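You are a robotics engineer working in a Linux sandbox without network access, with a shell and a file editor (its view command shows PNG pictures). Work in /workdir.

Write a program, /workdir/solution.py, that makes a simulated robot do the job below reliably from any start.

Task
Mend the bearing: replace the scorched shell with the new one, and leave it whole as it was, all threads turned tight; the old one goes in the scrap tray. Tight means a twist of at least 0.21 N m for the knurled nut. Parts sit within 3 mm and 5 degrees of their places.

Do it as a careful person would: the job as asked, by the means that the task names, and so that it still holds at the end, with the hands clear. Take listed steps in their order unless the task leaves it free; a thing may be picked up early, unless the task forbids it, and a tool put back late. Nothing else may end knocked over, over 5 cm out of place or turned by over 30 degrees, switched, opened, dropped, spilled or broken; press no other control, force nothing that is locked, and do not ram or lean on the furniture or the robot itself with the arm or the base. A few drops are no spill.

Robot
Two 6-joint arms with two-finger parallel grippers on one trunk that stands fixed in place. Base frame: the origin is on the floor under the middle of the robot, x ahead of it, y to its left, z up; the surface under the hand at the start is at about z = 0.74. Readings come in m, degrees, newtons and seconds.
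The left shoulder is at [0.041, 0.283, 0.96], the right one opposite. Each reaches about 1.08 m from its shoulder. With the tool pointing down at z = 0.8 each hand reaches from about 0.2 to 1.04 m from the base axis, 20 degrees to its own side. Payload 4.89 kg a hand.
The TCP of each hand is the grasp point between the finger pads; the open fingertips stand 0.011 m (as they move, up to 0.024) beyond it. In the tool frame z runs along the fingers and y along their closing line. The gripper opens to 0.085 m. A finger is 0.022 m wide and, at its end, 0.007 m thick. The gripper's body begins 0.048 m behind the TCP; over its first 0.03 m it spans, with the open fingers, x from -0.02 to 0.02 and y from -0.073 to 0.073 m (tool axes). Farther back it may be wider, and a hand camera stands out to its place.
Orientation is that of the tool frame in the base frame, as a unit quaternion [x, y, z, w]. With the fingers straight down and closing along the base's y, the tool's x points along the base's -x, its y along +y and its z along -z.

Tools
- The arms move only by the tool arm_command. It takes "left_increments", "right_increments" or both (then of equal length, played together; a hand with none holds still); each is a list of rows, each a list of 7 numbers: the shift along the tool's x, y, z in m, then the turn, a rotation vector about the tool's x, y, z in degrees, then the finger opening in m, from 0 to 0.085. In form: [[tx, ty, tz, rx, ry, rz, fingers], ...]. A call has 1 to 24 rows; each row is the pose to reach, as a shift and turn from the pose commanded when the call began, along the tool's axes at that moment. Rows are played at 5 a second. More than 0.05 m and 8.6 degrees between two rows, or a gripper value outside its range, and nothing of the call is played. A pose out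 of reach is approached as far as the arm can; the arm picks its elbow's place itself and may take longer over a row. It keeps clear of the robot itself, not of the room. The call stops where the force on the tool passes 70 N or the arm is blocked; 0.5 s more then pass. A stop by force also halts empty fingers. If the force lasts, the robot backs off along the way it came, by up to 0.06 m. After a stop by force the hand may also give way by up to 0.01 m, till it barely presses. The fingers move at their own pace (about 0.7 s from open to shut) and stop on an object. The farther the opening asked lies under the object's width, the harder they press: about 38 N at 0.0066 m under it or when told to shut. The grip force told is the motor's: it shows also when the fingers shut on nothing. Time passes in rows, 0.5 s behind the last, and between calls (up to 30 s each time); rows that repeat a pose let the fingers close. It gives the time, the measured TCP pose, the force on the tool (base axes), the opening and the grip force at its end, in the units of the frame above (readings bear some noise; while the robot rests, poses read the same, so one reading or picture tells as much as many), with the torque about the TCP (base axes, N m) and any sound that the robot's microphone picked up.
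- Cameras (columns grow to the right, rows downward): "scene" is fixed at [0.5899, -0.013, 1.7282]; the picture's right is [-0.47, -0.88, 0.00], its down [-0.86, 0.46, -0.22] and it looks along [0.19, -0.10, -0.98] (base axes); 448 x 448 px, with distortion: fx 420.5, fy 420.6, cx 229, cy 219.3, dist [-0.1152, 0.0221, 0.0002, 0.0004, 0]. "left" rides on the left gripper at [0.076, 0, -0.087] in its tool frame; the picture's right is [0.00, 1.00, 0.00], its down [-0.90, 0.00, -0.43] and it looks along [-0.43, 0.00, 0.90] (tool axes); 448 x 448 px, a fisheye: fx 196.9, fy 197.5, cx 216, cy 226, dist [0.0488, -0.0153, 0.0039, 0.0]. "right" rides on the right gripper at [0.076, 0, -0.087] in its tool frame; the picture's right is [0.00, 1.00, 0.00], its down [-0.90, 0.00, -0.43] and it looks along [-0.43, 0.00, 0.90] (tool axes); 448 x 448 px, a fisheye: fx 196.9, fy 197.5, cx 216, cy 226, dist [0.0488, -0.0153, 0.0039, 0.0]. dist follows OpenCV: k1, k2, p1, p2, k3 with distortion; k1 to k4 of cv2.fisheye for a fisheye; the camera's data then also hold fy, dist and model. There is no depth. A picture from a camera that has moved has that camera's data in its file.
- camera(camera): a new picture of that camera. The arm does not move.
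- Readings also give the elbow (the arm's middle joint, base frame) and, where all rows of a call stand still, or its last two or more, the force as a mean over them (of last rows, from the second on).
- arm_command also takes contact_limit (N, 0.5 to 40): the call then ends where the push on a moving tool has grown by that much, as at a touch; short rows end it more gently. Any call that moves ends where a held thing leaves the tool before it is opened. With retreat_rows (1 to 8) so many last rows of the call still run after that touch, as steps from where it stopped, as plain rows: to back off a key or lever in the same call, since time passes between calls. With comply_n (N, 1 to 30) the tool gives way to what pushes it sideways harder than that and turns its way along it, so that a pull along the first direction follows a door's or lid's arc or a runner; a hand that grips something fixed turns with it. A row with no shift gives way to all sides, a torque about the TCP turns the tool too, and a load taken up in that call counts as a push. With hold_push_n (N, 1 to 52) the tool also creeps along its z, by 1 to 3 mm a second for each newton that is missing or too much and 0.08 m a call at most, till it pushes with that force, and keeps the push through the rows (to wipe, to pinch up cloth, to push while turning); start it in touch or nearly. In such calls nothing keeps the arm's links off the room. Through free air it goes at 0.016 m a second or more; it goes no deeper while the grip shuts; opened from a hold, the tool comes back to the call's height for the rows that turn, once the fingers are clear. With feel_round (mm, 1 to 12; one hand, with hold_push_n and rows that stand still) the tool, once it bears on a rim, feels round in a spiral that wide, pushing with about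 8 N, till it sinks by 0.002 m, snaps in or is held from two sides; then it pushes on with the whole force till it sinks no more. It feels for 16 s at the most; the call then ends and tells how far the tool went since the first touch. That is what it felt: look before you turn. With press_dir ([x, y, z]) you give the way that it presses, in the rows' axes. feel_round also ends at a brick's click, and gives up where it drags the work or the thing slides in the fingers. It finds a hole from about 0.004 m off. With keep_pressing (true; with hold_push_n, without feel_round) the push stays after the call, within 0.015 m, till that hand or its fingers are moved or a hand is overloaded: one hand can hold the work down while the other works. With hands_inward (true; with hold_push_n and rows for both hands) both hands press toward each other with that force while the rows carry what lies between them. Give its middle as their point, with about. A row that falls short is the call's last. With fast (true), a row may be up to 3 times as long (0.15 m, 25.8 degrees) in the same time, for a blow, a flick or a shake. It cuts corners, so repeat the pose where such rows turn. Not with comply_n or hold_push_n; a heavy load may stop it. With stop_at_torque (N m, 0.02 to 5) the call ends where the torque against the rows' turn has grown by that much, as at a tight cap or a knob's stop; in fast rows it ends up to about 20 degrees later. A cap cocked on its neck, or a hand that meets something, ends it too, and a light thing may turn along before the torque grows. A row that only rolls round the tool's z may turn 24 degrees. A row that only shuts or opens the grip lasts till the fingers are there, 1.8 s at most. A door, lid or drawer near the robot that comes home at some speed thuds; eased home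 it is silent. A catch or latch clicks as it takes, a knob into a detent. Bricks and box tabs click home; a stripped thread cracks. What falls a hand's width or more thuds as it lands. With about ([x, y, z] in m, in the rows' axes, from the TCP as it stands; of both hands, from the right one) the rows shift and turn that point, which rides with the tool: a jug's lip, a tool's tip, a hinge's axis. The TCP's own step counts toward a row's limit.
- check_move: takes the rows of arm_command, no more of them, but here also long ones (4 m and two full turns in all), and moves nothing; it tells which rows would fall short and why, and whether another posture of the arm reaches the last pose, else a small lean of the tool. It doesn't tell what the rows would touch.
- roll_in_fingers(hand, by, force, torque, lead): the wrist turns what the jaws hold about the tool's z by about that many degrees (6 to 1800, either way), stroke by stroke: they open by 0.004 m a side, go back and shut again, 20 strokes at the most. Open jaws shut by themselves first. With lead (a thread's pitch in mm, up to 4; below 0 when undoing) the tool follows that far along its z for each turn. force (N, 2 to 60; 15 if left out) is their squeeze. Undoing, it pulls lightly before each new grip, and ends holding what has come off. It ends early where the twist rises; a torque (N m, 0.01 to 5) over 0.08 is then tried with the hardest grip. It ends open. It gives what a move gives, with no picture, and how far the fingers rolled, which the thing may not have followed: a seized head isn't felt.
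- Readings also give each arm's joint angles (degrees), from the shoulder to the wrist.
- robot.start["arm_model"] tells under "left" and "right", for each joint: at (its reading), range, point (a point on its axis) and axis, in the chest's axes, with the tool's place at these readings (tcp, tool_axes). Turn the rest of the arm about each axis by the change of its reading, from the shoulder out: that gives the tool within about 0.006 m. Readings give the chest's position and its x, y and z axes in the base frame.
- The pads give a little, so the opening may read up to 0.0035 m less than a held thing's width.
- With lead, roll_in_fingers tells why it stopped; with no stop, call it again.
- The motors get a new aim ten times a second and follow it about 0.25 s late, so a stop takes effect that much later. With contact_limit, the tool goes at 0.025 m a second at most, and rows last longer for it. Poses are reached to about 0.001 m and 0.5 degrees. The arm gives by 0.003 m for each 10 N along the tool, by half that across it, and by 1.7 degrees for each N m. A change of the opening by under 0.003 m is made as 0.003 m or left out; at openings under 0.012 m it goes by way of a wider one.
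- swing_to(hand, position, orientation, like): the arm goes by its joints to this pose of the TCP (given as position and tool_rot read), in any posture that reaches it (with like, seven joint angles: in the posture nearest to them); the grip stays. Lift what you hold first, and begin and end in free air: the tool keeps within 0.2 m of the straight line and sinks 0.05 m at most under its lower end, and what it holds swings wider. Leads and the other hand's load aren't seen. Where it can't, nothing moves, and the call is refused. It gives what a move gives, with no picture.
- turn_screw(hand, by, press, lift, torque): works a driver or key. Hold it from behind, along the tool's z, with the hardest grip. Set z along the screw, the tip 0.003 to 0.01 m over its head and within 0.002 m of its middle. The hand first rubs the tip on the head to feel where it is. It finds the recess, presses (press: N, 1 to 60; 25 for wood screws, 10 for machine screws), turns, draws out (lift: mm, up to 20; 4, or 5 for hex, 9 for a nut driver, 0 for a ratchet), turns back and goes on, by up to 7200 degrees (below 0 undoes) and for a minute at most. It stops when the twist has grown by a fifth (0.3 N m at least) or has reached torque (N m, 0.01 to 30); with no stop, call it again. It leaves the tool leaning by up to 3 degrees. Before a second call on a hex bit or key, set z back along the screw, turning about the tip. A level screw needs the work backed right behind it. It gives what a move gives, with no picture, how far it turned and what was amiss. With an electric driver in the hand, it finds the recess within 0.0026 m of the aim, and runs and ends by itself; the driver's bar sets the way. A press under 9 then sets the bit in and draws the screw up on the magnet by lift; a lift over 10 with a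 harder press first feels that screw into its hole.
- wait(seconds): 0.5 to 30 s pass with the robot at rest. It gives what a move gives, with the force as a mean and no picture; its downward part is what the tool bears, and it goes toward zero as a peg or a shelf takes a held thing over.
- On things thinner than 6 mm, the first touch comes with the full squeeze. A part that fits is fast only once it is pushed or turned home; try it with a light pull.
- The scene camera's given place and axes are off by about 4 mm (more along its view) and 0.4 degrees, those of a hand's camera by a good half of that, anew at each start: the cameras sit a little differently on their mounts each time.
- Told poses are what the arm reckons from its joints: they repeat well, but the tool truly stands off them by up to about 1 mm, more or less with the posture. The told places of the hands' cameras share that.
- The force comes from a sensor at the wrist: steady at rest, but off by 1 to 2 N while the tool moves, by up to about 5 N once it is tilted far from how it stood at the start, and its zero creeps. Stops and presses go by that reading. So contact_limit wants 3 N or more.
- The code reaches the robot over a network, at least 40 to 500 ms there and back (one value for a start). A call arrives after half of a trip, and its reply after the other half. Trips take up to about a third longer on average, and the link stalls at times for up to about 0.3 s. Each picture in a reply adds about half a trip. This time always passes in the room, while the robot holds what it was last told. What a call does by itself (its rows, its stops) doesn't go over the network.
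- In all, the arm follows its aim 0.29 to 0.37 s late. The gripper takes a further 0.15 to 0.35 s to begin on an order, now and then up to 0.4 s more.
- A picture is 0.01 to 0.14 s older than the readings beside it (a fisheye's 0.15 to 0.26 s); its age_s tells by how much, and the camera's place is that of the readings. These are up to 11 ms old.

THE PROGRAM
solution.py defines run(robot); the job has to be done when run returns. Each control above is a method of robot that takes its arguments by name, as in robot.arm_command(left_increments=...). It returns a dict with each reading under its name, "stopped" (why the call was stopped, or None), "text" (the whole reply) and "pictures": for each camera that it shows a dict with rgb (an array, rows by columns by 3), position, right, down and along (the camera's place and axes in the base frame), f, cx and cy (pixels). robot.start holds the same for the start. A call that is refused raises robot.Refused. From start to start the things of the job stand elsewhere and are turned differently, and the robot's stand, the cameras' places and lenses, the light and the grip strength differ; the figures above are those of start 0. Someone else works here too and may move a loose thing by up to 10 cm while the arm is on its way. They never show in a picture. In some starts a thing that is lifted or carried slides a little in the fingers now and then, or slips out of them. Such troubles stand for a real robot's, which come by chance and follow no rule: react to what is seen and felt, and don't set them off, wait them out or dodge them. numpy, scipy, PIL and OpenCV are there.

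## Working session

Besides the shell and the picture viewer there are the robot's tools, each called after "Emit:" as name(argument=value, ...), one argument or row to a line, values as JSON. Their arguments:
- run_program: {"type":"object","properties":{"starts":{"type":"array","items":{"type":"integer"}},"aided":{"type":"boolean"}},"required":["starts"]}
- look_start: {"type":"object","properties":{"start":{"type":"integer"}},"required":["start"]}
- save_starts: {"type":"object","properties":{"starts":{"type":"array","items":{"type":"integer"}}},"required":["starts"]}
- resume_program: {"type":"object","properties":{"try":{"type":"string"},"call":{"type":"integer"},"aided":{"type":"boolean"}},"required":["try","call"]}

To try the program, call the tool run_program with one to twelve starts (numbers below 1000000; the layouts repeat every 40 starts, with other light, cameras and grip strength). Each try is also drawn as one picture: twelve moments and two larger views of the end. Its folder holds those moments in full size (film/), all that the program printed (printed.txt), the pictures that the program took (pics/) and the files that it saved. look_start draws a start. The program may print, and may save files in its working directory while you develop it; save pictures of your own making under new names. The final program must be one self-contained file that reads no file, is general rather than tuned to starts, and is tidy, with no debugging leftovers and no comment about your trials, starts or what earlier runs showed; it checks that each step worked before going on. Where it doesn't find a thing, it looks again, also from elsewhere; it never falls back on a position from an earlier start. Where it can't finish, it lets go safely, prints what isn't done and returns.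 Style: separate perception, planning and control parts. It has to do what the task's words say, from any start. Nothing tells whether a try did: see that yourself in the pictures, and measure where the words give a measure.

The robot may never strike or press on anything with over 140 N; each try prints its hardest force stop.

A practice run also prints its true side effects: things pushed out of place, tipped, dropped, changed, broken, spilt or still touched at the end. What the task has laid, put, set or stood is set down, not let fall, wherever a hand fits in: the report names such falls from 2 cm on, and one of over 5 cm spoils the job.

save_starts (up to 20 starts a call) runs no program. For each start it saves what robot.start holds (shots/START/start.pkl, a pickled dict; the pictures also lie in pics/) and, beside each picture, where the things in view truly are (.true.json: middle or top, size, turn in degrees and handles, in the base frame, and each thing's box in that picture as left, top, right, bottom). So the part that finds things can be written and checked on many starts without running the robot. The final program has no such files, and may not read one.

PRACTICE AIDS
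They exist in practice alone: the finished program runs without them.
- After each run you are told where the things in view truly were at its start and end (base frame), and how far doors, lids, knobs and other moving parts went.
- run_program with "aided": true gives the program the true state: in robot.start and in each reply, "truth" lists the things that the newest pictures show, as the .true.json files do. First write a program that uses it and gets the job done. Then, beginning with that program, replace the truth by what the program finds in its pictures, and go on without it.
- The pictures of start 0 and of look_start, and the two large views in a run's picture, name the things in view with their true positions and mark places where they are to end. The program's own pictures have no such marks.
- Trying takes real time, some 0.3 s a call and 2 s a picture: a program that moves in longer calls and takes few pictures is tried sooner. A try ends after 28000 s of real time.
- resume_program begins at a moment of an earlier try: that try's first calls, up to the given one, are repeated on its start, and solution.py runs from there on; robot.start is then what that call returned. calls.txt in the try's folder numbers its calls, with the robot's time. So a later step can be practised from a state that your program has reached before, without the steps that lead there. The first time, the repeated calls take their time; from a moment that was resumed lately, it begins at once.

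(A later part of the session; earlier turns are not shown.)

```bash
cd /workdir; cut -c1-190 runs/006_start0/printed.txt | head -120; cut -c1-200 runs/009_start0/printed.txt | head -70
```

```text
wait 182.6 [0.8109, -0.0104, 0.8801] [0.708, -0.706, -0.003, -0.001] F [-0.1, -0.2, 0.5] M [0.04, -0.01, 0.01] w 0.0607 0.1 None {}
go 184.0 [0.8097, -0.0099, 0.8452] [0.708, -0.706, 0.003, 0.002] F [-0.5, 0.1, 0.7] M [-0.01, -0.06, 0.02] w 0.0495 0.0 None {}
go 185.6 [0.8104, -0.0104, 0.8359] [-0.705, 0.709, 0.002, 0.001] F [-0.1, 0.1, 0.6] M [-0.01, 0.0, 0.01] w 0.0495 0.0 None {}
grip 187.7 [0.8107, -0.0104, 0.8378] [-0.705, 0.709, 0.0, 0.0] F [-0.2, -0.3, 3.9] M [-0.11, -0.04, 0.06] w 0.0343 38.0 stopped in row 2 (right hand): the force on the tool passed its limit 
   T {'name': 'bearing cap', 'centre': [0.811, -0.01, 0.809], 'size': [0.112, 0.035, 0.045], 'yaw': -90.0, 'tilt': 0, 'foot_top_z': [0.786, 0.831]}
go 190.2 [0.8105, -0.0105, 0.8968] [-0.705, 0.709, 0.002, 0.001] F [-0.3, 0.0, -5.1] M [0.01, -0.02, -0.01] w 0.0343 37.5 None {'stops so far': '1, the hardest at 70 N'}
   T {'name': 'bearing cap', 'centre': [0.81, -0.01, 0.867], 'size': [0.112, 0.035, 0.045], 'yaw': -90.0, 'tilt': 0, 'foot_top_z': [0.845, 0.89]}
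   T {'name': 'scorched shell', 'centre': [0.81, -0.01, 0.8], 'size': [0.05, 0.045, 0.029], 'yaw': -90.0, 'tilt': 0, 'foot_top_z': [0.786, 0.815]}
go 192.3 [0.7002, -0.0204, 0.9999] [0.708, -0.706, 0.0, 0.0] F [0.0, 0.2, -4.6] M [-0.03, 0.01, 0.01] w 0.0343 37.7 None {'stops so far': '1, the hardest at 70 N'}
go 195.7 [0.7003, -0.0195, 0.9997] [-0.001, 1.0, -0.001, -0.001] F [-0.3, 0.0, -5.0] M [-0.01, -0.05, 0.0] w 0.0343 37.7 None {'stops so far': '1, the hardest at 70 N'}
   T {'name': 'bearing cap', 'centre': [0.7, -0.019, 0.971], 'size': [0.112, 0.035, 0.045], 'yaw': -180.0, 'tilt': 0, 'foot_top_z': [0.948, 0.993]}
go 199.4 [0.7408, 0.2003, 0.9702] [0.001, 0.707, -0.707, 0.001] F [0.7, 6.8, -3.0] M [-0.34, 0.06, -0.06] w 0.0851 0.0 None {'stops so far': '1, the hardest at 70 N'}
go 201.0 [0.7495, 0.0997, 0.95] [0.001, 0.707, -0.707, 0.0] F [0.8, 6.4, -3.1] M [-0.34, 0.08, -0.08] w 0.0851 0.0 None {'stops so far': '1, the hardest at 70 N'}
go 202.8 [0.7495, 0.1403, 0.9501] [-0.002, 0.708, -0.706, -0.003] F [0.3, 6.1, -3.4] M [-0.39, 0.06, -0.02] w 0.0851 0.0 None {'stops so far': '1, the hardest at 70 N'}
go 206.2 [0.6998, -0.0204, 1.0004] [-0.705, 0.709, 0.001, 0.001] F [-0.2, 0.0, -4.6] M [0.02, 0.0, 0.01] w 0.0343 37.4 None {'stops so far': '1, the hardest at 70 N'}
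go 209.8 [0.7004, -0.0199, 0.9999] [0.001, 1.0, -0.001, 0.0] F [-0.3, 0.1, -4.6] M [-0.01, -0.03, 0.01] w 0.0343 37.8 None {'stops so far': '1, the hardest at 70 N'}
spin j6=22 211.4 [0.7003, -0.0197, 0.9999] [-0.706, 0.708, 0.001, -0.001] F [-0.3, -0.1, -4.7] M [0.03, -0.03, 0.0] w 0.0343 38.0 None {'stops so far': '1, the hardest at 70 N'}
go 213.0 [0.7407, 0.0298, 0.9607] [0.001, 0.707, -0.707, 0.001] F [0.8, 6.5, -3.2] M [-0.36, 0.07, -0.07] w 0.0851 0.0 None {'stops so far': '1, the hardest at 70 N'}
go 215.3 [0.7399, 0.1401, 0.9494] [0.0, -0.707, 0.708, -0.001] F [0.6, 6.3, -3.3] M [-0.36, 0.07, -0.05] w 0.0851 0.0 None {'stops so far': '1, the hardest at 70 N'}
go 218.7 [0.6997, -0.02, 1.0002] [-0.002, 1.0, 0.0, 0.0] F [-0.1, -0.2, -4.7] M [0.02, 0.0, 0.0] w 0.0343 38.2 None {'stops so far': '1, the hardest at 70 N'}
go 220.3 [0.7394, 0.05, 0.96] [0.001, 0.707, -0.707, 0.001] F [0.4, 6.8, -3.6] M [-0.42, 0.07, -0.02] w 0.0851 0.1 None {'stops so far': '1, the hardest at 70 N'}
   T {'name': 'bearing cap', 'centre': [0.7, -0.02, 0.971], 'size': [0.112, 0.035, 0.045], 'yaw': -179.0, 'tilt': 0, 'foot_top_z': [0.948, 0.994]}
go 221.9 [0.7401, 0.0498, 0.9001] [0.001, 0.707, -0.707, 0.001] F [0.4, 6.5, -3.1] M [-0.34, 0.06, -0.02] w 0.0851 0.0 None {'stops so far': '1, the hardest at 70 N'}
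go 224.5 [0.7003, 0.2502, 0.9995] [0.004, -0.706, 0.708, 0.004] F [0.5, 6.1, -3.2] M [-0.36, 0.07, -0.04] w 0.0851 0.1 None {'stops so far': '1, the hardest at 70 N'}
go 226.9 [0.7007, -0.2201, 0.8506] [0.001, 1.0, -0.001, 0.003] F [0.0, 0.4, -4.7] M [-0.03, 0.03, 0.01] w 0.0343 37.5 None {'stops so far': '1, the hardest at 70 N'}
go 228.4 [0.6994, -0.2198, 0.7996] [0.001, 1.0, 0.002, 0.0] F [-0.3, -0.1, -4.4] M [0.01, -0.02, 0.01] w 0.0343 37.8 None {'stops so far': '1, the hardest at 70 N'}
go 230.5 [0.6996, -0.2201, 0.792] [0.001, 1.0, 0.001, 0.001] F [-0.1, 0.3, -2.0] M [-0.04, -0.04, 0.02] w 0.0343 37.5 stopped in row 7 (right hand): the force on the tool changed by as much 
grip 232.1 [0.6996, -0.2201, 0.792] [0.001, 1.0, 0.001, 0.001] F [-0.2, 0.0, 1.0] M [-0.02, -0.03, 0.01] w 0.0604 0.1 None {'stops so far': '1, the hardest at 70 N'}
go 233.5 [0.7002, -0.2204, 0.842] [0.001, 1.0, 0.001, 0.001] F [0.1, 0.2, 0.1] M [0.0, 0.04, 0.02] w 0.0604 0.0 None {'stops so far': '1, the hardest at 70 N'}
   T {'name': 'bearing cap', 'centre': [0.7, -0.22, 0.762], 'size': [0.112, 0.035, 0.045], 'yaw': -180.0, 'tilt': 0, 'foot_top_z': [0.74, 0.785]}
go 237.2 [0.7001, -0.2195, 0.8603] [0.71, -0.704, 0.001, 0.001] F [-0.1, -0.2, -0.2] M [0.04, 0.02, 0.01] w 0.0604 0.1 None {'stops so far': '1, the hardest at 70 N'}
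go 239.8 [0.8099, -0.0099, 0.8789] [-0.707, 0.708, -0.001, -0.002] F [0.1, -0.1, 0.0] M [0.02, 0.03, 0.02] w 0.0604 0.1 None {'stops so far': '1, the hardest at 70 N'}
go 242.3 [0.8107, -0.0105, 0.8703] [-0.381, 0.925, 0.002, 0.0] F [-0.2, 0.4, 0.2] M [-0.04, -0.02, 0.01] w 0.0607 0.0 None {'stops so far': '1, the hardest at 70 N'}
go 244.8 [0.8099, -0.01, 0.8599] [-0.003, 1.0, 0.001, 0.001] F [-0.3, -0.4, 0.6] M [0.07, -0.02, 0.02] w 0.0604 0.1 None {'stops so far': '1, the hardest at 70 N'}
go 247.1 [0.7604, -0.0098, 0.8302] [0.001, 0.954, -0.003, 0.3] F [-0.2, -0.1, -0.2] M [0.03, 0.0, 0.01] w 0.0851 0.2 None {'stops so far': '1, the hardest at 70 N'}
go 249.5 [0.8094, -0.0104, 0.8601] [0.0, 1.0, -0.001, 0.0] F [-0.2, 0.4, 0.1] M [-0.06, -0.01, -0.01] w 0.0564 0.0 None {'stops so far': '1, the hardest at 70 N'}
go 251.8 [0.8095, -0.0101, 0.8396] [0.0, 1.0, -0.001, 0.001] F [0.0, 0.2, 1.2] M [0.02, -0.02, 0.02] w 0.0564 0.4 stopped in row 8 (right hand): the force on the tool changed by as much as w
grip 253.9 [0.8095, -0.0102, 0.8397] [0.0, 1.0, -0.001, 0.001] F [0.0, 0.0, 0.8] M [0.01, 0.03, 0.03] w 0.0205 0.1 None {'stops so far': '1, the hardest at 70 N'}
   T {'name': 'scorched shell', 'centre': [0.81, -0.01, 0.8], 'size': [0.05, 0.045, 0.029], 'yaw': -90.0, 'tilt': 0, 'foot_top_z': [0.786, 0.815]}
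go 256.4 [0.8102, -0.0102, 0.8993] [0.0, 1.0, 0.002, -0.002] F [-0.1, 0.3, 0.0] M [-0.03, 0.0, -0.01] w 0.0205 0.1 None {'stops so far': '1, the hardest at 70 N'}
   T {'name': 'scorched shell', 'centre': [0.81, -0.01, 0.8], 'size': [0.05, 0.045, 0.029], 'yaw': -90.0, 'tilt': 0, 'foot_top_z': [0.786, 0.815]}
go 258.5 [0.6995, -0.0202, 0.9999] [0.0, 1.0, 0.0, 0.002] F [0.1, 0.3, -0.3] M [-0.03, 0.05, 0.01] w 0.0205 0.1 None {'stops so far': '1, the hardest at 70 N'}
go 260.9 [0.7392, 0.0297, 0.97] [0.001, 0.707, -0.707, 0.001] F [0.5, 6.5, -3.4] M [-0.38, 0.07, -0.04] w 0.0851 0.0 None {'stops so far': '1, the hardest at 70 N'}
   T {'name': 'scorched shell', 'centre': [0.81, -0.01, 0.8], 'size': [0.05, 0.045, 0.029], 'yaw': -90.0, 'tilt': 0, 'foot_top_z': [0.786, 0.815]}
go 262.8 [0.7405, 0.1408, 0.95] [0.0, 0.708, -0.706, 0.001] F [0.5, 6.6, -3.5] M [-0.4, 0.05, -0.02] w 0.0851 0.0 None {'stops so far': '1, the hardest at 70 N'}
go 266.2 [0.6998, -0.0203, 1.0001] [0.707, 0.707, -0.001, 0.001] F [0.1, 0.2, 0.6] M [-0.02, 0.02, -0.01] w 0.0205 0.1 None {'stops so far': '1, the hardest at 70 N'}
go 267.8 [0.7401, 0.0292, 0.9709] [0.001, -0.707, 0.707, 0.002] F [0.4, 6.8, -3.6] M [-0.41, 0.08, -0.03] w 0.0851 0.0 None {'stops so far': '1, the hardest at 70 N'}
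go 269.5 [0.7393, 0.0304, 0.9197] [-0.002, -0.707, 0.707, -0.001] F [0.3, 6.7, -3.2] M [-0.36, 0.08, -0.01] w 0.0851 0.0 None {'stops so far': '1, the hardest at 70 N'}
go 272.8 [0.5995, 0.35, 1.0502] [-0.001, -0.707, 0.707, -0.001] F [0.4, 6.5, -3.3] M [-0.37, 0.07, -0.02] w 0.0851 0.0 None {'stops so far': '1, the hardest at 70 N'}
go 276.2 [0.5509, 0.3999, 1.0505] [-0.002, 1.0, 0.001, 0.0] F [0.1, 0.2, 0.0] M [-0.02, 0.0, -0.02] w 0.0851 0.0 None {'stops so far': '1, the hardest at 70 N'}
go 279.2 [0.7714, 0.1559, 0.865] [0.077, 0.997, 0.003, 0.003] F [0.0, -0.4, 0.1] M [0.05, 0.0, 0.01] w 0.0205 0.2 None {'right hand out of reach, approached as far as the arm can': 'row 11 (
go 280.4 [0.7731, 0.1629, 0.8272] [0.044, 0.999, 0.003, 0.002] F [-0.1, -0.2, 0.4] M [0.04, 0.03, 0.01] w 0.0205 0.0 None {'right hand out of reach, approached as far as the arm can': 'row 2
go 284.1 [0.7753, 0.1679, 0.7885] [0.018, 1.0, 0.004, 0.003] F [0.3, 0.2, 0.6] M [-0.03, 0.06, 0.02] w 0.0205 0.1 None {'right hand out of reach, approached as far as the arm can': 'row 14 (
grip 285.9 [0.7754, 0.1679, 0.7885] [0.018, 1.0, 0.004, 0.003] F [0.4, 0.1, 0.8] M [-0.02, 0.09, 0.03] w 0.0564 0.0 None {'stops so far': '1, the hardest at 70 N'}
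go 286.9 [0.7739, 0.167, 0.8182] [0.018, 1.0, 0.006, 0.004] F [-0.1, 0.2, 0.0] M [-0.01, 0.01, 0.0] w 0.0564 0.1 None {'right hand out of reach, approached as far as the arm can': 'row 1 (ro
   T {'name': 'scorched shell', 'centre': [0.81, -0.01, 0.8], 'size': [0.05, 0.045, 0.029], 'yaw': -90.0, 'tilt': 0, 'foot_top_z': [0.786, 0.815]}
go 289.3 [0.8098, -0.0101, 0.8709] [0.003, 1.0, 0.0, -0.001] F [-0.1, 0.1, 0.6] M [0.01, 0.03, -0.01] w 0.0564 0.0 None {'stops so far': '1, the hardest at 70 N'}
go 293.0 [0.81, -0.0093, 0.8695] [0.708, -0.706, 0.001, -0.002] F [-0.2, -0.5, 0.2] M [0.07, -0.01, 0.02] w 0.0564 0.0 None {'stops so far': '1, the hardest at 70 N'}
go 296.7 [0.81, -0.0103, 0.8698] [-0.002, 1.0, -0.001, -0.001] F [-0.1, 0.4, 0.2] M [-0.05, 0.0, 0.02] w 0.0564 0.2 None {'stops so far': '1, the hardest at 70 N'}
go 298.7 [0.76, -0.0097, 0.8302] [0.0, 0.953, -0.002, 0.302] F [-0.1, -0.3, -0.2] M [0.04, 0.02, 0.04] w 0.0851 0.1 None {'stops so far': '1, the hardest at 70 N'}
go 301.1 [0.7798, -0.0105, 0.9004] [0.003, 1.0, 0.003, 0.002] F [-0.2, -0.1, 0.0] M [0.02, 0.01, 0.0] w 0.0851 0.0 None {'stops so far': '1, the hardest at 70 N'}
start    554.5 [811.6 -52.4 854. ] j6 -165.2 F [-0.1, 0.0, 0.9] M [0.02, 0.0, 0.02] w 0.0356 0.1  
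go       555.5 [810.1 -52.6 843.4] j6 -165.2 F [-0.3, -0.1, 0.8] M [0.02, -0.02, 0.02] w 0.0356 0.2  
spin     557.7 [810.6 -52.2 843.8] j6 -4.8 F [-0.1, -0.1, 0.6] M [0.03, 0.0, 0.01] w 0.0356 0.0  
grip     559.3 [810.4 -52.  843.8] j6 -4.9 F [-1.0, 0.6, 1.4] M [0.24, 0.12, -0.07] w 0.0271 37.9  
      T knurled nut [0.7, -0.139, 0.748] -135.0 0 [0.74, 0.757]
      T knurled nut [0.81, -0.052, 0.824] -145.0 0 [0.816, 0.833]
spin     560.8 [810.3 -52.  843.7] j6 -9.9 F [-0.4, 0.1, 1.0] M [-0.02, -0.1, -0.1] w 0.0271 38.4  
spin     562.1 [810.3 -51.9 843.8] j6 -14.8 F [-0.3, 0.2, 0.5] M [0.03, -0.02, -0.08] w 0.0271 38.3  
spin     563.2 [810.3 -51.9 843.8] j6 -20.0 F [-0.2, 0.0, 0.4] M [0.02, -0.01, -0.02] w 0.0271 37.2  
      T knurled nut [0.7, -0.139, 0.748] -135.0 0 [0.74, 0.757]
      T knurled nut [0.81, -0.052, 0.824] -130.0 0 [0.816, 0.833]
spin     566.0 [809.8 -51.8 844.3] j6 -165.1 F [-3.3, 1.1, 1.0] M [-0.04, -0.05, -0.02] w 0.0271 12.7  
      T knurled nut [0.7, -0.139, 0.748] -135.0 0 [0.74, 0.757]
      T knurled nut [0.81, -0.052, 0.825] 16.0 0 [0.817, 0.834]
spin     569.0 [810.2 -51.8 843.9] j6 -7.4 F [-1.8, -0.1, 0.9] M [-0.05, 0.02, -0.11] w 0.0271 17.0 stopped in row 9 (right hand): the torque grew by the amount asked; the commanded pose is now the me
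time: 569.0
left_position: [0.6184, 0.2074, 1.0496]
left_tool_rot: [0.0, 1.0, 0.0, 0.0]
left_wrist_force: [-0.6, 0.2, 0.0]
left_moment: [-0.03, -0.09, 0.0]
left_width: 0.0851
left_grip_force: 0.1
left_joint angles: [7.9, 13.4, 0.0, 88.6, 102.1, 90.0, 7.9]
left_elbow: [0.1569, 0.4, 1.373]
right_position: [0.8102, -0.0518, 0.8439]
right_tool_rot: [-0.211, 0.978, 0.0, -0.002]
right_wrist_force: [-1.8, -0.1, 0.9]
right_moment: [-0.05, 0.02, -0.11]
right_width: 0.0271
right_grip_force: 17.0
right_joint angles: [16.9, 55.7, 0.0, 51.1, 106.4, 90.0, -7.4]
right_elbow: [0.394, -0.3109, 1.2]
right joints allow a turn about the tool's z of: [180.0, -160.0]
chest position: [-0.0002, 0.0001, 0.96]
chest axes: [[1.0, 0.0, 0.0], [0.0, 1.0, 0.0], [0.0, 0.0, 1.0]]
stopped in row 9 (right hand): the torque grew by the amount asked; the commanded pose is now the measured one
wait     570.2 [810.2 -51.8 843.9] j6 -8.3 F [-2.2, -0.7, 0.7] M [0.14, 0.01, -0.03] w 0.0271 16.6  
      T knurled nut [0.7, -0.139, 0.748] -135.0 0 [0.74, 0.757]
      T knurled nut [0.81, -0.052, 0.824] -141.0 0 [0.816, 0.833]
spin     573.4 [810.2 -51.8 843.9] j6 -165.1 F [-0.4, -0.2, 0.5] M [0.02, -0.04, 0.01] w 0.0363 0.1  
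grip     574.8 [810.5 -52.1 843.6] j6 -165.1 F [-0.3, 0.0, 0.3] M [-0.01, -0.04, 0.03] w 0.0277 37.6  
spin     575.9 [810.4 -52.1 843.6] j6 -164.6 F [0.0, 0.0, 0.6] M [0.04, 0.02, -0.12] w 0.0277 37.8 stopped in row 2 (right hand): the torque grew by the amount asked; the commanded pose is now the mea
wait     577.1 [810.4 -52.1 843.6] j6 -164.8 F [0.0, -0.2, 0.8] M [0.04, 0.06, -0.05] w 0.0277 37.9  
      T knurled nut [0.7, -0.139, 0.748] -135.0 0 [0.74, 0.757]
      T knurled nut [0.81, -0.052, 0.824] -139.0 0 [0.816, 0.833]
0.3938, -0.3111, 1.2]
right joints allow a turn about the tool's z of: [340.0, -10.0]
chest position: [-0.0002, 0.0001, 0.96]
chest axes: [[1.0, 0.0, 0.0], [0.0, 1.0, 0.0], [0.0, 0.0, 1.0]]
stopped in row 2 (right hand): the torque grew by the amount asked; the commanded pose is now the measured one
grip     578.8 [810.4 -52.1 843.6] j6 -164.8 F [0.2, -0.3, 0.6] M [0.04, 0.06, 0.01] w 0.0363 0.1  
grip     580.2 [810.4 -52.1 843.7] j6 -164.8 F [0.2, 0.0, 0.8] M [-0.02, 0.06, 0.0] w 0.0277 38.4  
spin     583.7 [810.3 -52.1 843.6] j6 -152.4 F [-0.1, 0.5, 0.6] M [0.0, -0.06, -0.2] w 0.0271 37.8 stopped in row 7 (right hand): the torque grew by the amount asked; the commanded pose is now the mea
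wait     584.9 [810.3 -52.1 843.6] j6 -152.8 F [1.2, 0.7, 0.7] M [-0.24, 0.02, -0.02] w 0.0271 38.3  
      T knurled nut [0.7, -0.139, 0.748] -135.0 0 [0.74, 0.757]
      T knurled nut [0.81, -0.052, 0.824] -146.0 0 [0.816, 0.833]
0.3938, -0.3111, 1.2]
right joints allow a turn about the tool's z of: [320.0, -20.0]
chest position: [-0.0002, 0.0001, 0.96]
chest axes: [[1.0, 0.0, 0.0], [0.0, 1.0, 0.0], [0.0, 0.0, 1.0]]
stopped in row 7 (right hand): the torque grew by the amount asked; the commanded pose is now the measured one
grip     586.5 [810.3 -52.1 843.6] j6 -152.8 F [-0.2, -0.1, 0.5] M [0.02, -0.01, 0.01] w 0.0363 0.0  
grip     587.9 [810.3 -52.1 843.7] j6 -152.8 F [-0.1, -0.2, 0.7] M [0.28, 0.01, -0.08] w 0.0271 37.8  
spin     589.8 [810.2 -52.1 843.7] j6 -147.2 F [-0.6, -0.3, 1.2] M [-0.02, 0.03, -0.28] w 0.0267 38.4 stopped in row 4 (right hand): the torque grew by the amount asked; the commanded pose is now the 
wait     591.0 [810.2 -52.1 843.7] j6 -147.6 F [0.8, 0.5, 0.5] M [-0.27, 0.06, -0.06] w 0.0267 37.8  
      T knurled nut [0.7, -0.139, 0.748] -135.0 0 [0.74, 0.757]
      T knurled nut [0.81, -0.052, 0.824] -150.0 0 [0.816, 0.833]
937, -0.3118, 1.1999]
right joints allow a turn about the tool's z of: [320.0, -20.0]
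chest position: [-0.0002, 0.0001, 0.96]
```

View /workdir/runs/007_start0/film.png

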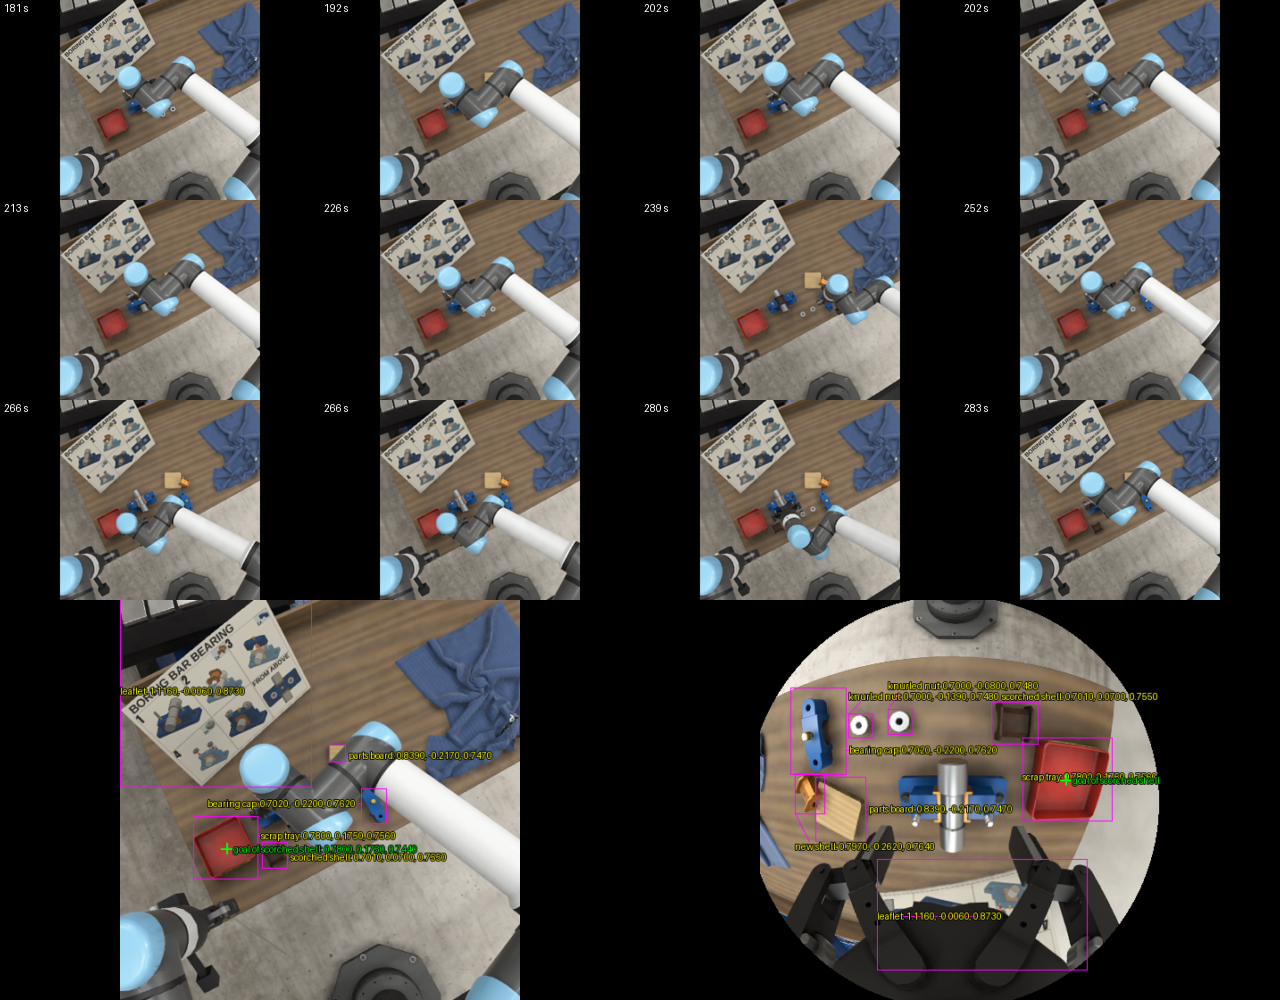

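```bash
cd /workdir; ls runs/008_start0; cut -c1-165 runs/008_start0/printed.txt | sed -n 95,215p
```

```text
calls.txt
film
film.png
log.pkl
pics
printed.txt
solution.py
go       397.0 [811.5  -7.8 886.6] j6 -70.3 F [-0.3, 0.1, -4.8] M [-0.01, -0.01, 0.01] w 0.0129 37.6  
seat     398.7 [812.2  -7.6 881. ] j6 -70.3 F [-0.2, 0.0, -1.2] M [-0.05, 0.02, -0.01] w 0.0129 37.4 stopped in row 5 (right hand): the force on the tool changed by 
wait     400.0 [812.2  -7.6 881. ] j6 -70.3 F [0.0, -0.2, -2.3] M [0.02, 0.02, 0.02] w 0.0129 37.7  
      T bearing cap [0.812, -0.006, 0.849] -90.0 0 [0.826, 0.871]
go       401.2 [812.3  -7.5 887. ] j6 -70.3 F [-0.1, 0.2, -5.2] M [-0.03, 0.01, 0.0] w 0.0129 37.9  
== cap 0 0 2
go       402.3 [811.9 -10.8 886.9] j6 -72.5 F [-0.3, 0.3, -4.7] M [-0.05, 0.01, 0.03] w 0.0129 37.8  
seat     404.2 [811.7  -9.6 878.4] j6 -72.4 F [-0.7, 0.5, -3.2] M [-0.08, 0.0, 0.0] w 0.0129 37.6 stopped in row 6 (right hand): the force on the tool changed by as 
wait     405.4 [811.8 -10.4 878.5] j6 -72.5 F [-0.8, 1.2, -3.1] M [0.02, -0.01, 0.02] w 0.0129 37.5  
      T bearing cap [0.812, -0.009, 0.846] -89.0 3 [0.821, 0.872]
go       406.7 [811.9 -10.6 887.3] j6 -72.4 F [-0.3, -0.4, -4.5] M [0.06, -0.02, 0.01] w 0.0129 38.1  
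== cap 0 0 4
go       407.7 [812.  -10.4 887.8] j6 -74.6 F [-0.4, -0.1, -4.9] M [0.01, -0.05, 0.01] w 0.0129 37.7  
seat     409.6 [811.9  -9.8 878.1] j6 -74.4 F [-0.3, 1.5, -1.7] M [-0.08, -0.03, 0.02] w 0.0129 37.5 stopped in row 6 (right hand): the force on the tool changed by 
wait     410.8 [811.7 -10.  878.3] j6 -74.4 F [1.1, 3.1, -3.4] M [0.02, -0.11, -0.02] w 0.0129 37.7  
      T bearing cap [0.812, -0.009, 0.846] -87.0 4 [0.82, 0.872]
go       412.2 [811.4 -10.4 887.4] j6 -74.5 F [-0.2, 0.1, -5.2] M [-0.01, 0.0, 0.02] w 0.0129 37.4  
go       413.2 [811.6 -10.2 887.2] j6 -70.5 F [0.0, -0.1, -4.7] M [0.01, 0.02, -0.02] w 0.0129 37.3  
seat     414.9 [812.8 -10.5 880.8] j6 -70.6 F [-0.4, -0.6, -1.2] M [0.14, 0.04, 0.01] w 0.0129 38.4 stopped in row 5 (right hand): the force on the tool changed by a
grip     416.3 [811.5 -10.  880.9] j6 -70.5 F [-0.2, -0.1, 0.7] M [0.01, -0.01, 0.01] w 0.03 0.0  
go       417.3 [811.2 -10.9 920.9] j6 -70.6 F [-0.3, -0.3, 0.2] M [0.05, -0.02, 0.01] w 0.03 0.0  
      T bearing cap [0.81, -0.01, 0.808] -91.0 0 [0.786, 0.831]
go       420.8 [700.3 -79.6 879.7] j6 17.4 F [-0.1, 0.1, 0.4] M [0.01, 0.01, 0.01] w 0.0419 0.1  
go       422.2 [700.5 -79.  767.9] j6 17.4 F [-0.6, 0.0, 1.2] M [0.0, -0.07, 0.02] w 0.0419 0.0  
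grip     423.8 [700.6 -79.4 767.9] j6 17.4 F [-0.6, -0.2, 0.8] M [0.05, -0.06, 0.01] w 0.0281 18.2  
go       425.2 [700.5 -79.7 877.3] j6 17.4 F [0.1, -0.2, -0.8] M [0.02, 0.02, -0.02] w 0.0281 18.2  
      T knurled nut [0.7, -0.139, 0.748] -135.0 0 [0.74, 0.757]
      T knurled nut [0.7, -0.079, 0.858] -123.0 1 [0.85, 0.867]
== nut 0 0
go       427.0 [811.6 -52.6 871.4] j6 16.7 F [-0.1, 0.4, 0.0] M [-0.04, -0.02, 0.01] w 0.0281 18.3  
      T knurled nut [0.7, -0.139, 0.748] -135.0 0 [0.74, 0.757]
      T knurled nut [0.811, -0.053, 0.851] -123.0 1 [0.843, 0.86]
seat     431.2 [811.8 -52.2 851.5] j6 16.8 F [-0.4, 0.4, 1.1] M [0.05, -0.05, 0.04] w 0.0271 16.3 stopped in row 16 (right hand): the force on the tool changed by as
wait     432.4 [811.7 -52.2 851.5] j6 16.7 F [1.6, 2.7, 0.4] M [0.07, -0.09, 0.05] w 0.0271 16.1  
go       433.4 [810.6 -52.  858.3] j6 16.8 F [0.0, 3.9, -10.2] M [0.02, -0.04, 0.01] w 0.0267 16.5  
== nut 1 0
go       434.4 [810.6 -52.  858.7] j6 16.8 F [-3.2, 3.2, -9.2] M [0.01, 0.07, 0.02] w 0.0267 15.9  
seat     436.2 [810.6 -51.9 858.7] j6 16.8 F [-3.4, 1.3, -0.7] M [0.0, 0.09, 0.01] w 0.0267 15.6 stopped in row 5 (right hand): the force on the tool changed by as m
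wait     437.4 [810.6 -51.9 858.7] j6 16.8 F [-5.9, 2.1, -0.6] M [-0.02, 0.09, 0.01] w 0.0267 15.4  
go       438.6 [812.3 -53.2 870.7] j6 16.8 F [-0.2, 0.1, 0.3] M [0.0, 0.0, 0.01] w 0.0224 0.0 stopped in row 1 (right hand): the held thing left the tool; the comman
== nut 2 0
go       439.6 [813.5 -52.4 864.2] j6 16.7 F [-1.6, -0.5, 5.8] M [0.08, -0.03, 0.02] w 0.0224 0.0  
seat     441.2 [813.6 -52.3 864.3] j6 16.8 F [-0.7, -0.3, 2.1] M [0.02, -0.08, 0.03] w 0.0224 0.0 stopped in row 4 (right hand): the force on the tool changed by as 
wait     442.4 [813.5 -52.3 864.3] j6 16.8 F [-0.3, -0.3, 1.4] M [0.01, -0.06, 0.02] w 0.0224 0.0  
go       443.5 [813.4 -52.3 875.5] j6 16.8 F [-0.5, -0.3, 0.1] M [0.05, -0.03, 0.0] w 0.0224 0.0  
== nut 3 0
go       444.5 [813.8 -52.4 864. ] j6 16.7 F [-2.4, -0.3, 7.2] M [0.11, 0.05, 0.03] w 0.0224 0.1  
seat     446.1 [813.7 -52.4 864.1] j6 16.8 F [-0.4, -0.7, 2.4] M [0.06, 0.02, 0.01] w 0.0224 0.0 stopped in row 4 (right hand): the force on the tool changed by as m
wait     447.3 [813.7 -52.3 864.2] j6 16.8 F [-0.5, -0.7, 1.5] M [0.06, -0.02, 0.0] w 0.0224 0.2  
go       448.3 [813.8 -52.4 875.4] j6 16.8 F [-0.5, 0.2, -0.2] M [-0.02, -0.04, 0.0] w 0.0224 0.0  
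== nut 0 2
go       449.3 [811.1 -51.2 864.2] j6 17.0 F [-1.4, -1.1, 6.2] M [-0.06, -0.03, 0.02] w 0.0228 0.6  
seat     450.7 [811.  -51.3 864.3] j6 16.9 F [-0.8, -0.5, 2.5] M [0.04, -0.07, 0.04] w 0.0224 0.1 stopped in row 4 (right hand): the force on the tool changed by as 
wait     451.9 [811.  -51.3 864.4] j6 16.9 F [-0.9, -0.5, 1.7] M [0.04, -0.06, 0.04] w 0.0224 0.2  
go       452.9 [811.2 -51.1 875.4] j6 16.9 F [-0.3, -0.1, 0.0] M [0.02, -0.02, -0.01] w 0.0224 0.0  
== nut 0 -3
go       453.9 [811.3 -54.2 864. ] j6 16.6 F [-2.2, 0.9, 6.9] M [0.08, 0.02, 0.05] w 0.0224 0.6  
seat     455.4 [811.4 -54.1 864.2] j6 16.6 F [0.1, 0.3, 1.7] M [0.02, 0.0, 0.01] w 0.0224 0.2 stopped in row 4 (right hand): the force on the tool changed by as much
wait     456.7 [810.8 -55.3 864.4] j6 16.6 F [-0.6, 0.1, 1.0] M [0.01, -0.04, 0.01] w 0.0224 0.0  
go       457.7 [811.  -55.4 875.3] j6 16.6 F [-0.5, 0.0, 0.1] M [0.0, -0.04, 0.0] w 0.0224 0.0  
go       458.8 [811.2 -52.3 864.1] j6 16.8 F [-2.0, -0.8, 6.2] M [0.11, 0.01, 0.02] w 0.0224 0.6  
spin     461.2 [812.2 -52.  863.9] j6 -165.0 F [-0.5, 0.9, 6.6] M [0.02, -0.03, 0.0] w 0.0228 0.5  
seat     462.7 [812.  -52.2 864.1] j6 -165.1 F [-0.2, 0.4, 1.9] M [0.0, -0.11, -0.01] w 0.0224 0.3 stopped in row 4 (right hand): the force on the tool changed by as
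      T knurled nut [0.7, -0.139, 0.748] -135.0 0 [0.74, 0.757]
      T knurled nut [0.81, -0.052, 0.832] -129.0 0 [0.823, 0.841]
spin     467.0 [811.4 -52.1 863.6] j6 165.5 F [-1.6, -0.6, 3.0] M [0.01, 0.02, 0.03] w 0.0224 0.2  
      T knurled nut [0.7, -0.139, 0.748] -135.0 0 [0.74, 0.757]
      T knurled nut [0.81, -0.052, 0.831] 4.0 0 [0.823, 0.84]
spin     471.6 [811.6 -52.3 862.3] j6 -165.4 F [-0.6, 0.1, 0.1] M [-0.01, -0.05, 0.01] w 0.0363 0.1  
spin     477.0 [811.1 -51.7 862.3] j6 165.3 F [-0.5, 0.0, 2.7] M [0.11, -0.06, 0.0] w 0.0244 0.2  
      T knurled nut [0.7, -0.139, 0.748] -135.0 0 [0.74, 0.757]
      T knurled nut [0.81, -0.052, 0.831] 174.0 0 [0.822, 0.839]
spin     481.7 [811.3 -52.2 861.9] j6 -165.2 F [-0.1, 0.0, 0.4] M [0.01, 0.01, -0.01] w 0.0356 0.1  
spin     487.5 [811.3 -51.8 861.9] j6 165.2 F [-0.9, -0.6, 3.2] M [0.06, 0.03, 0.01] w 0.0238 0.0  
      T knurled nut [0.7, -0.139, 0.748] -135.0 0 [0.74, 0.757]
      T knurled nut [0.81, -0.052, 0.83] -38.0 0 [0.821, 0.838]
spin     491.8 [811.5 -52.2 860. ] j6 -165.3 F [-0.3, 0.1, 0.7] M [-0.02, -0.02, 0.02] w 0.0356 0.0  
spin     496.3 [810.8 -52.4 860.9] j6 165.4 F [-1.0, -1.1, 4.0] M [0.02, 0.06, 0.03] w 0.0238 0.0  
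      T knurled nut [0.7, -0.139, 0.748] -135.0 0 [0.74, 0.757]
      T knurled nut [0.81, -0.052, 0.829] 43.0 0 [0.82, 0.837]
spin     500.9 [811.1 -52.4 860. ] j6 -165.4 F [-0.4, -0.1, 0.4] M [0.03, -0.05, 0.01] w 0.037 0.0  
spin     504.9 [810.7 -52.5 860. ] j6 165.4 F [-2.8, -0.4, 5.9] M [0.06, 0.02, 0.03] w 0.0241 1.1  
      T knurled nut [0.7, -0.139, 0.748] -135.0 0 [0.74, 0.757]
      T knurled nut [0.81, -0.052, 0.828] 120.0 0 [0.819, 0.836]
spin     509.9 [811.4 -52.3 858.3] j6 -165.4 F [-0.5, -0.5, 0.3] M [0.07, -0.04, 0.0] w 0.037 0.0  
spin     515.3 [811.2 -52.4 858.8] j6 165.5 F [-1.9, -1.6, 5.0] M [0.0, 0.03, 0.04] w 0.0238 0.0  
      T knurled nut [0.7, -0.139, 0.748] -135.0 0 [0.74, 0.757]
      T knurled nut [0.81, -0.052, 0.827] -173.0 0 [0.818, 0.835]
spin     520.2 [811.3 -52.3 857.9] j6 -165.6 F [0.0, 0.1, 0.3] M [-0.01, 0.02, 0.01] w 0.0363 0.1  
spin     525.6 [810.9 -52.9 857.9] j6 165.4 F [-1.8, -1.2, 5.5] M [0.0, 0.06, 0.04] w 0.0238 0.3  
      T knurled nut [0.7, -0.139, 0.748] -135.0 0 [0.74, 0.757]
      T knurled nut [0.81, -0.052, 0.826] -96.0 0 [0.817, 0.834]
spin     530.6 [811.4 -52.  856.2] j6 -165.4 F [-0.6, 0.3, 0.5] M [-0.05, -0.05, 0.03] w 0.0363 0.0  
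spin     534.8 [811.  -52.2 856.8] j6 165.4 F [-2.7, -0.9, 5.5] M [0.07, 0.02, 0.04] w 0.0238 0.1  
      T knurled nut [0.7, -0.139, 0.748] -135.0 0 [0.74, 0.757]
      T knurled nut [0.81, -0.052, 0.825] -39.0 0 [0.816, 0.833]
spin     539.8 [811.3 -52.2 855.3] j6 -165.2 F [-0.2, -0.4, 0.7] M [0.06, 0.0, 0.0] w 0.0363 0.1  
spin     546.4 [810.8 -52.1 856.5] j6 165.2 F [-3.4, -2.0, 8.5] M [0.05, 0.15, 0.07] w 0.0238 0.6  
      T knurled nut [0.7, -0.139, 0.748] -135.0 0 [0.74, 0.757]
      T knurled nut [0.81, -0.052, 0.824] -145.0 0 [0.816, 0.833]
spin     552.1 [811.2 -52.1 854.1] j6 -165.3 F [-0.2, 0.2, 0.7] M [-0.01, -0.01, 0.02] w 0.0356 0.0  
wait     553.3 [811.4 -52.3 853.9] j6 -165.2 F [0.0, -0.1, 0.7] M [0.03, 0.01, 0.02] w 0.0356 0.0  
```

```bash
cd /workdir; cut -c1-170 runs/005_start1/printed.txt | head -64; cat dev/e6.py | head -50
```

```text
go 2.8 [0.8101, -0.0519, 0.8994] [0.0, 1.0, 0.0, 0.0] F [-0.2, -0.4, -0.1] M [0.03, -0.05, -0.01] w 0.0406 0.2 None {}
go 4.3 [0.8105, -0.0522, 0.8475] [0.0, 1.0, 0.0, 0.001] F [0.0, -0.5, -0.1] M [0.05, -0.01, 0.0] w 0.0406 0.0 None {}
go 5.5 [0.8095, -0.0515, 0.8477] [0.0, 1.0, 0.0, 0.001] F [0.1, -0.5, 0.0] M [0.06, 0.0, -0.01] w 0.0406 0.1 None {}
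spin j6=17 6.6 [0.8093, -0.0516, 0.8471] [0.174, 0.985, 0.0, 0.001] F [-0.1, -0.1, -0.1] M [0.0, -0.02, -0.02] w 0.0406 0.1 None {}
sign 1.0
spin j6=37 8.8 [0.8092, -0.0517, 0.8469] [0.961, 0.276, -0.002, 0.0] F [0.2, -0.1, 0.1] M [-0.02, 0.0, -0.02] w 0.0374 0.0 None {}
spin j6=165 11.4 [0.8097, -0.0524, 0.847] [0.933, 0.359, -0.001, 0.0] F [0.2, -0.5, -0.1] M [0.04, -0.03, -0.06] w 0.0281 35.3 None {}
spin j6=155 15.0 [0.8097, -0.0518, 0.8482] [1.0, 0.017, -0.002, 0.0] F [0.2, -0.8, 0.1] M [0.02, 0.01, -0.05] w 0.0281 34.7 None {}
spin j6=-165 19.2 [0.8096, -0.0517, 0.8482] [0.961, 0.276, -0.001, -0.001] F [-0.3, 0.1, 0.0] M [-0.04, -0.04, -0.01] w 0.0359 0.1 None {}
spin j6=165 23.4 [0.8097, -0.052, 0.8494] [1.0, 0.017, -0.001, 0.0] F [-0.4, -0.7, -0.3] M [-0.01, -0.05, -0.05] w 0.0281 15.2 None {}
spin j6=-165 27.6 [0.8096, -0.052, 0.8495] [0.962, 0.274, -0.001, -0.001] F [0.1, -0.4, -0.3] M [0.04, 0.01, -0.02] w 0.0363 0.0 None {}
spin j6=165 31.8 [0.8098, -0.052, 0.8508] [1.0, 0.017, -0.001, 0.0] F [-0.2, -1.0, -0.4] M [0.03, -0.04, -0.05] w 0.0281 15.5 None {}
spin j6=-165 36.1 [0.8097, -0.0519, 0.8507] [0.961, 0.276, -0.001, 0.0] F [0.0, -0.4, 0.2] M [0.05, 0.01, -0.02] w 0.0363 0.0 None {}
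spin j6=165 40.3 [0.8095, -0.0519, 0.852] [1.0, 0.016, -0.001, 0.001] F [-0.1, -1.0, 0.4] M [0.04, -0.01, -0.06] w 0.0281 15.8 None {}
spin j6=-165 44.5 [0.8093, -0.0518, 0.8517] [0.961, 0.277, 0.0, -0.001] F [0.3, 0.0, 0.2] M [-0.03, 0.02, -0.02] w 0.0363 0.1 None {}
spin j6=165 48.7 [0.8097, -0.0521, 0.8528] [1.0, 0.016, -0.002, 0.0] F [-0.2, -1.0, -0.3] M [0.04, -0.03, -0.05] w 0.0281 15.0 None {}
spin j6=-165 52.9 [0.8095, -0.0521, 0.8525] [0.961, 0.276, -0.001, -0.001] F [-0.2, -0.6, -0.3] M [0.07, -0.04, -0.02] w 0.0363 0.0 None {}
spin j6=165 57.1 [0.8094, -0.052, 0.8539] [1.0, 0.017, 0.0, 0.0] F [0.3, -0.8, -0.4] M [0.02, -0.02, -0.06] w 0.0281 15.2 None {}
   T {'name': 'knurled nut', 'centre': [0.81, 0.032, 0.824], 'size': [0.028, 0.028, 0.017], 'yaw': -90.0, 'tilt': 0, 'foot_top_z': [0.816, 0.833]}
   T {'name': 'knurled nut', 'centre': [0.81, -0.052, 0.831], 'size': [0.028, 0.028, 0.017], 'yaw': 88.0, 'tilt': 0, 'foot_top_z': [0.823, 0.84]}
go 58.9 [0.8094, -0.052, 0.8539] [1.0, 0.018, 0.0, 0.0] F [-0.3, -0.7, -1.4] M [0.05, -0.01, -0.03] w 0.0281 15.8 stopped in row 4 (right hand): the force on the tool cha
go 60.1 [0.8094, -0.052, 0.8539] [1.0, 0.018, 0.0, 0.0] F [-0.2, -0.5, -0.5] M [0.05, -0.03, -0.03] w 0.0281 15.7 None {}
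spin j6=-165 64.3 [0.8094, -0.052, 0.8541] [0.962, 0.273, -0.001, 0.0] F [0.5, -0.5, 0.0] M [0.04, 0.03, -0.04] w 0.0363 0.1 None {}
spin j6=165 68.6 [0.8097, -0.0518, 0.8549] [1.0, 0.018, 0.0, 0.002] F [0.1, -0.2, -0.1] M [-0.01, -0.01, -0.02] w 0.0281 15.0 None {}
   T {'name': 'knurled nut', 'centre': [0.81, 0.032, 0.824], 'size': [0.028, 0.028, 0.017], 'yaw': -90.0, 'tilt': 0, 'foot_top_z': [0.816, 0.833]}
   T {'name': 'knurled nut', 'centre': [0.81, -0.052, 0.832], 'size': [0.028, 0.028, 0.017], 'yaw': 58.0, 'tilt': 0, 'foot_top_z': [0.823, 0.841]}
go 71.4 [0.8097, -0.0519, 0.8626] [1.0, 0.017, -0.001, 0.002] F [0.0, -0.5, -0.8] M [0.04, -0.01, -0.04] w 0.0281 15.4 None {}
go 72.6 [0.8097, -0.0519, 0.883] [1.0, 0.017, -0.001, 0.002] F [0.2, -0.4, -1.4] M [0.04, 0.0, -0.02] w 0.0281 15.6 None {}
   T {'name': 'knurled nut', 'centre': [0.81, 0.032, 0.824], 'size': [0.028, 0.028, 0.017], 'yaw': -90.0, 'tilt': 0, 'foot_top_z': [0.816, 0.833]}
   T {'name': 'knurled nut', 'centre': [0.81, -0.052, 0.86], 'size': [0.028, 0.028, 0.017], 'yaw': 58.0, 'tilt': 0, 'foot_top_z': [0.851, 0.869]}
spin j6=-165 75.1 [0.8097, -0.0518, 0.8828] [-0.15, 0.989, 0.0, 0.0] F [0.1, -0.6, -1.0] M [0.07, -0.01, -0.04] w 0.0281 15.8 None {}
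go 76.7 [0.8097, -0.0517, 0.8797] [0.002, 1.0, 0.0, 0.0] F [0.0, -0.3, -0.5] M [0.02, -0.01, 0.0] w 0.0281 15.3 None {}
go 78.6 [0.6996, -0.0803, 0.8803] [0.002, 1.0, 0.0, 0.0] F [0.4, -0.1, -0.7] M [-0.01, 0.04, -0.02] w 0.0281 15.5 None {}
go 80.2 [0.7002, -0.0799, 0.7803] [-0.003, 1.0, 0.0, -0.001] F [0.3, -0.4, -0.3] M [0.04, 0.03, -0.02] w 0.0281 15.2 None {}
go 82.4 [0.7004, -0.08, 0.7715] [0.002, 1.0, 0.0, -0.001] F [0.4, -0.4, 0.3] M [0.04, 0.04, -0.02] w 0.0281 15.4 stopped in row 7 (right hand): the force on the tool chan
grip 84.4 [0.7004, -0.08, 0.7715] [0.002, 1.0, 0.0, -0.001] F [0.5, -0.4, 0.2] M [0.03, 0.06, -0.01] w 0.0452 0.0 None {}
   T {'name': 'knurled nut', 'centre': [0.81, 0.032, 0.824], 'size': [0.028, 0.028, 0.017], 'yaw': -90.0, 'tilt': 0, 'foot_top_z': [0.816, 0.833]}
   T {'name': 'knurled nut', 'centre': [0.7, -0.08, 0.748], 'size': [0.028, 0.028, 0.017], 'yaw': -124.0, 'tilt': 0, 'foot_top_z': [0.74, 0.757]}
go 86.1 [0.7002, -0.0798, 0.8118] [0.002, 1.0, 0.0, 0.0] F [0.1, -0.2, -0.3] M [0.01, 0.02, -0.04] w 0.0452 0.1 None {}
go 88.0 [0.7004, -0.0801, 0.8913] [0.002, 1.0, 0.0, 0.0] F [0.3, -0.5, -0.3] M [0.06, 0.03, -0.04] w 0.0452 0.1 None {}
go 89.8 [0.8094, 0.0325, 0.8999] [-0.001, 1.0, -0.001, -0.001] F [-0.2, -0.8, 0.2] M [0.09, -0.05, -0.02] w 0.0406 0.0 None {}
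go 91.4 [0.81, 0.032, 0.8471] [-0.003, 1.0, -0.001, -0.001] F [0.1, 0.5, 0.2] M [-0.07, -0.01, -0.02] w 0.0406 0.1 None {}
go 92.6 [0.81, 0.0319, 0.8472] [0.002, 1.0, 0.004, 0.0] F [0.4, -0.3, 0.3] M [0.04, 0.05, -0.02] w 0.0406 0.0 None {}
spin j6=22 93.6 [0.8099, 0.032, 0.8471] [0.176, 0.984, 0.004, 0.001] F [0.5, -0.5, 0.2] M [0.04, 0.06, -0.01] w 0.0406 0.1 None {}
sign 1.0
spin j6=42 95.8 [0.8102, 0.0319, 0.8471] [0.948, 0.317, 0.002, -0.002] F [0.1, -0.4, -0.3] M [0.03, -0.02, -0.02] w 0.0371 0.0 None {}
spin j6=165 98.5 [0.81, 0.0322, 0.8471] [0.916, 0.4, 0.001, -0.002] F [0.2, -0.5, -0.1] M [0.05, 0.02, -0.05] w 0.0277 30.7 None {}
spin j6=155 102.1 [0.8099, 0.032, 0.8479] [0.998, 0.062, 0.001, -0.001] F [0.4, -0.3, 0.4] M [0.04, 0.02, -0.05] w 0.0277 30.8 None {}
spin j6=-165 106.3 [0.8099, 0.0319, 0.8477] [0.948, 0.319, 0.002, 0.0] F [0.3, -0.4, 0.1] M [0.05, 0.03, -0.03] w 0.0367 0.0 None {}
spin j6=165 110.5 [0.8096, 0.0318, 0.8489] [0.998, 0.065, -0.001, -0.001] F [-2.4, 0.4, 0.4] M [-0.02, 0.06, -0.06] w 0.0269 11.7 None {}
spin j6=-165 114.8 [0.8105, 0.0316, 0.8492] [0.948, 0.319, 0.002, -0.001] F [0.5, -0.3, 0.3] M [0.03, 0.07, -0.03] w 0.0355 0.2 None {}
spin j6=165 119.5 [0.81, 0.0319, 0.8502] [0.998, 0.062, 0.002, -0.003] F [0.2, 0.3, 0.2] M [0.01, -0.02, -0.06] w 0.0273 12.0 None {}
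spin j6=-165 123.6 [0.8101, 0.0319, 0.8502] [0.948, 0.318, 0.001, -0.001] F [0.0, -0.3, 0.1] M [0.01, -0.01, -0.04] w 0.0355 0.1 None {}
spin j6=165 127.6 [0.8103, 0.032, 0.8515] [0.998, 0.064, 0.001, -0.003] F [0.1, 0.6, -0.1] M [-0.09, -0.02, -0.06] w 0.0273 11.4 None {}
spin j6=-165 131.8 [0.8103, 0.0321, 0.8516] [0.948, 0.318, 0.001, -0.002] F [0.3, 0.0, -0.4] M [-0.02, 0.03, -0.05] w 0.0355 0.1 None {}
spin j6=165 136.1 [0.8102, 0.0321, 0.8522] [0.998, 0.064, 0.0, -0.002] F [0.5, 0.0, 0.5] M [0.05, -0.02, -0.06] w 0.0273 11.9 None {}
spin j6=-165 140.4 [0.8101, 0.0321, 0.8523] [0.948, 0.319, 0.002, -0.003] F [0.3, -0.3, 0.1] M [0.03, 0.02, -0.03] w 0.0355 0.0 None {}
spin j6=165 144.6 [0.8102, 0.0318, 0.8534] [0.998, 0.063, 0.001, -0.002] F [1.0, 0.3, 0.2] M [0.04, 0.05, -0.06] w 0.0273 11.7 None {}
   T {'name': 'knurled nut', 'centre': [0.81, 0.032, 0.831], 'size': [0.028, 0.028, 0.017], 'yaw': 82.0, 'tilt': 0, 'foot_top_z': [0.823, 0.84]}
   T {'name': 'knurled nut', 'centre': [0.7, -0.08, 0.748], 'size': [0.028, 0.028, 0.017], 'yaw': -124.0, 'tilt': 0, 'foot_top_z': [0.74, 0.757]}
go 146.4 [0.8102, 0.0318, 0.8534] [0.998, 0.062, 0.001, -0.003] F [-0.4, -0.7, -0.7] M [0.07, 0.01, -0.02] w 0.0273 11.7 stopped in row 4 (right hand): the force on the t
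go 147.6 [0.8102, 0.0318, 0.8534] [0.998, 0.062, 0.002, -0.003] F [0.2, -0.5, -0.2] M [0.06, 0.02, -0.01] w 0.0273 12.0 None {}
spin j6=-165 151.6 [0.8102, 0.0319, 0.8534] [0.948, 0.319, 0.001, -0.001] F [0.2, -0.2, -0.1] M [0.03, 0.01, -0.03] w 0.0355 0.1 None {}
spin j6=165 155.8 [0.8101, 0.032, 0.8547] [0.998, 0.065, 0.0, -0.002] F [0.3, -0.5, 0.0] M [0.05, 0.02, -0.03] w 0.0273 11.6 None {}
def run(robot):
    a = A(robot, 'right', 0.036)
    B = np.array([0.81135, -0.01058, 0.786]); p = B + [0, -0.042, 0]
    T = a.aim.copy(); T[:3,3] = [p[0]-0.0004, p[1]+0.0003, 0.8435]
    a.go(T); a.spin(160, 0.036); a.grip(0.0); a.pic('', 'knurled nut')
    for k in range(3): a.spin(-5, 0.0, step=2.5)
    a.pic('', 'knurled nut')
    a.spin(-145, 0.024, dz=-0.0005); a.pic('', 'knurled nut')
    r = a.spin(300, 0.024, dz=0.001, stop_at_torque=0.1); print(r['text']); a.wait(); a.pic('', 'knurled nut')
    a.spin(-165 - a.j6(), 0.036); a.grip(0.0)
    for t in (0.15, 0.25, 0.3, 0.4):
        r = a.spin(46, 0.0, step=2, stop_at_torque=t); a.wait(); a.pic('', 'knurled nut')
        print(r['text'][-300:])
        a.grip(0.036); a.grip(0.0)
    for k in range(8): r = a.spin(2, 0.0, step=1)
    a.pic('', 'knurled nut')
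    r = a.spin(40, 0.0, step=4); a.wait(); a.pic('', 'knurled nut'); print(r['text'][-300:])
    a.grip(0.036); a.grip(0.0)
    for k in range(10): r = a.spin(-2, 0.0, step=1)
    a.pic('', 'knurled nut')
```

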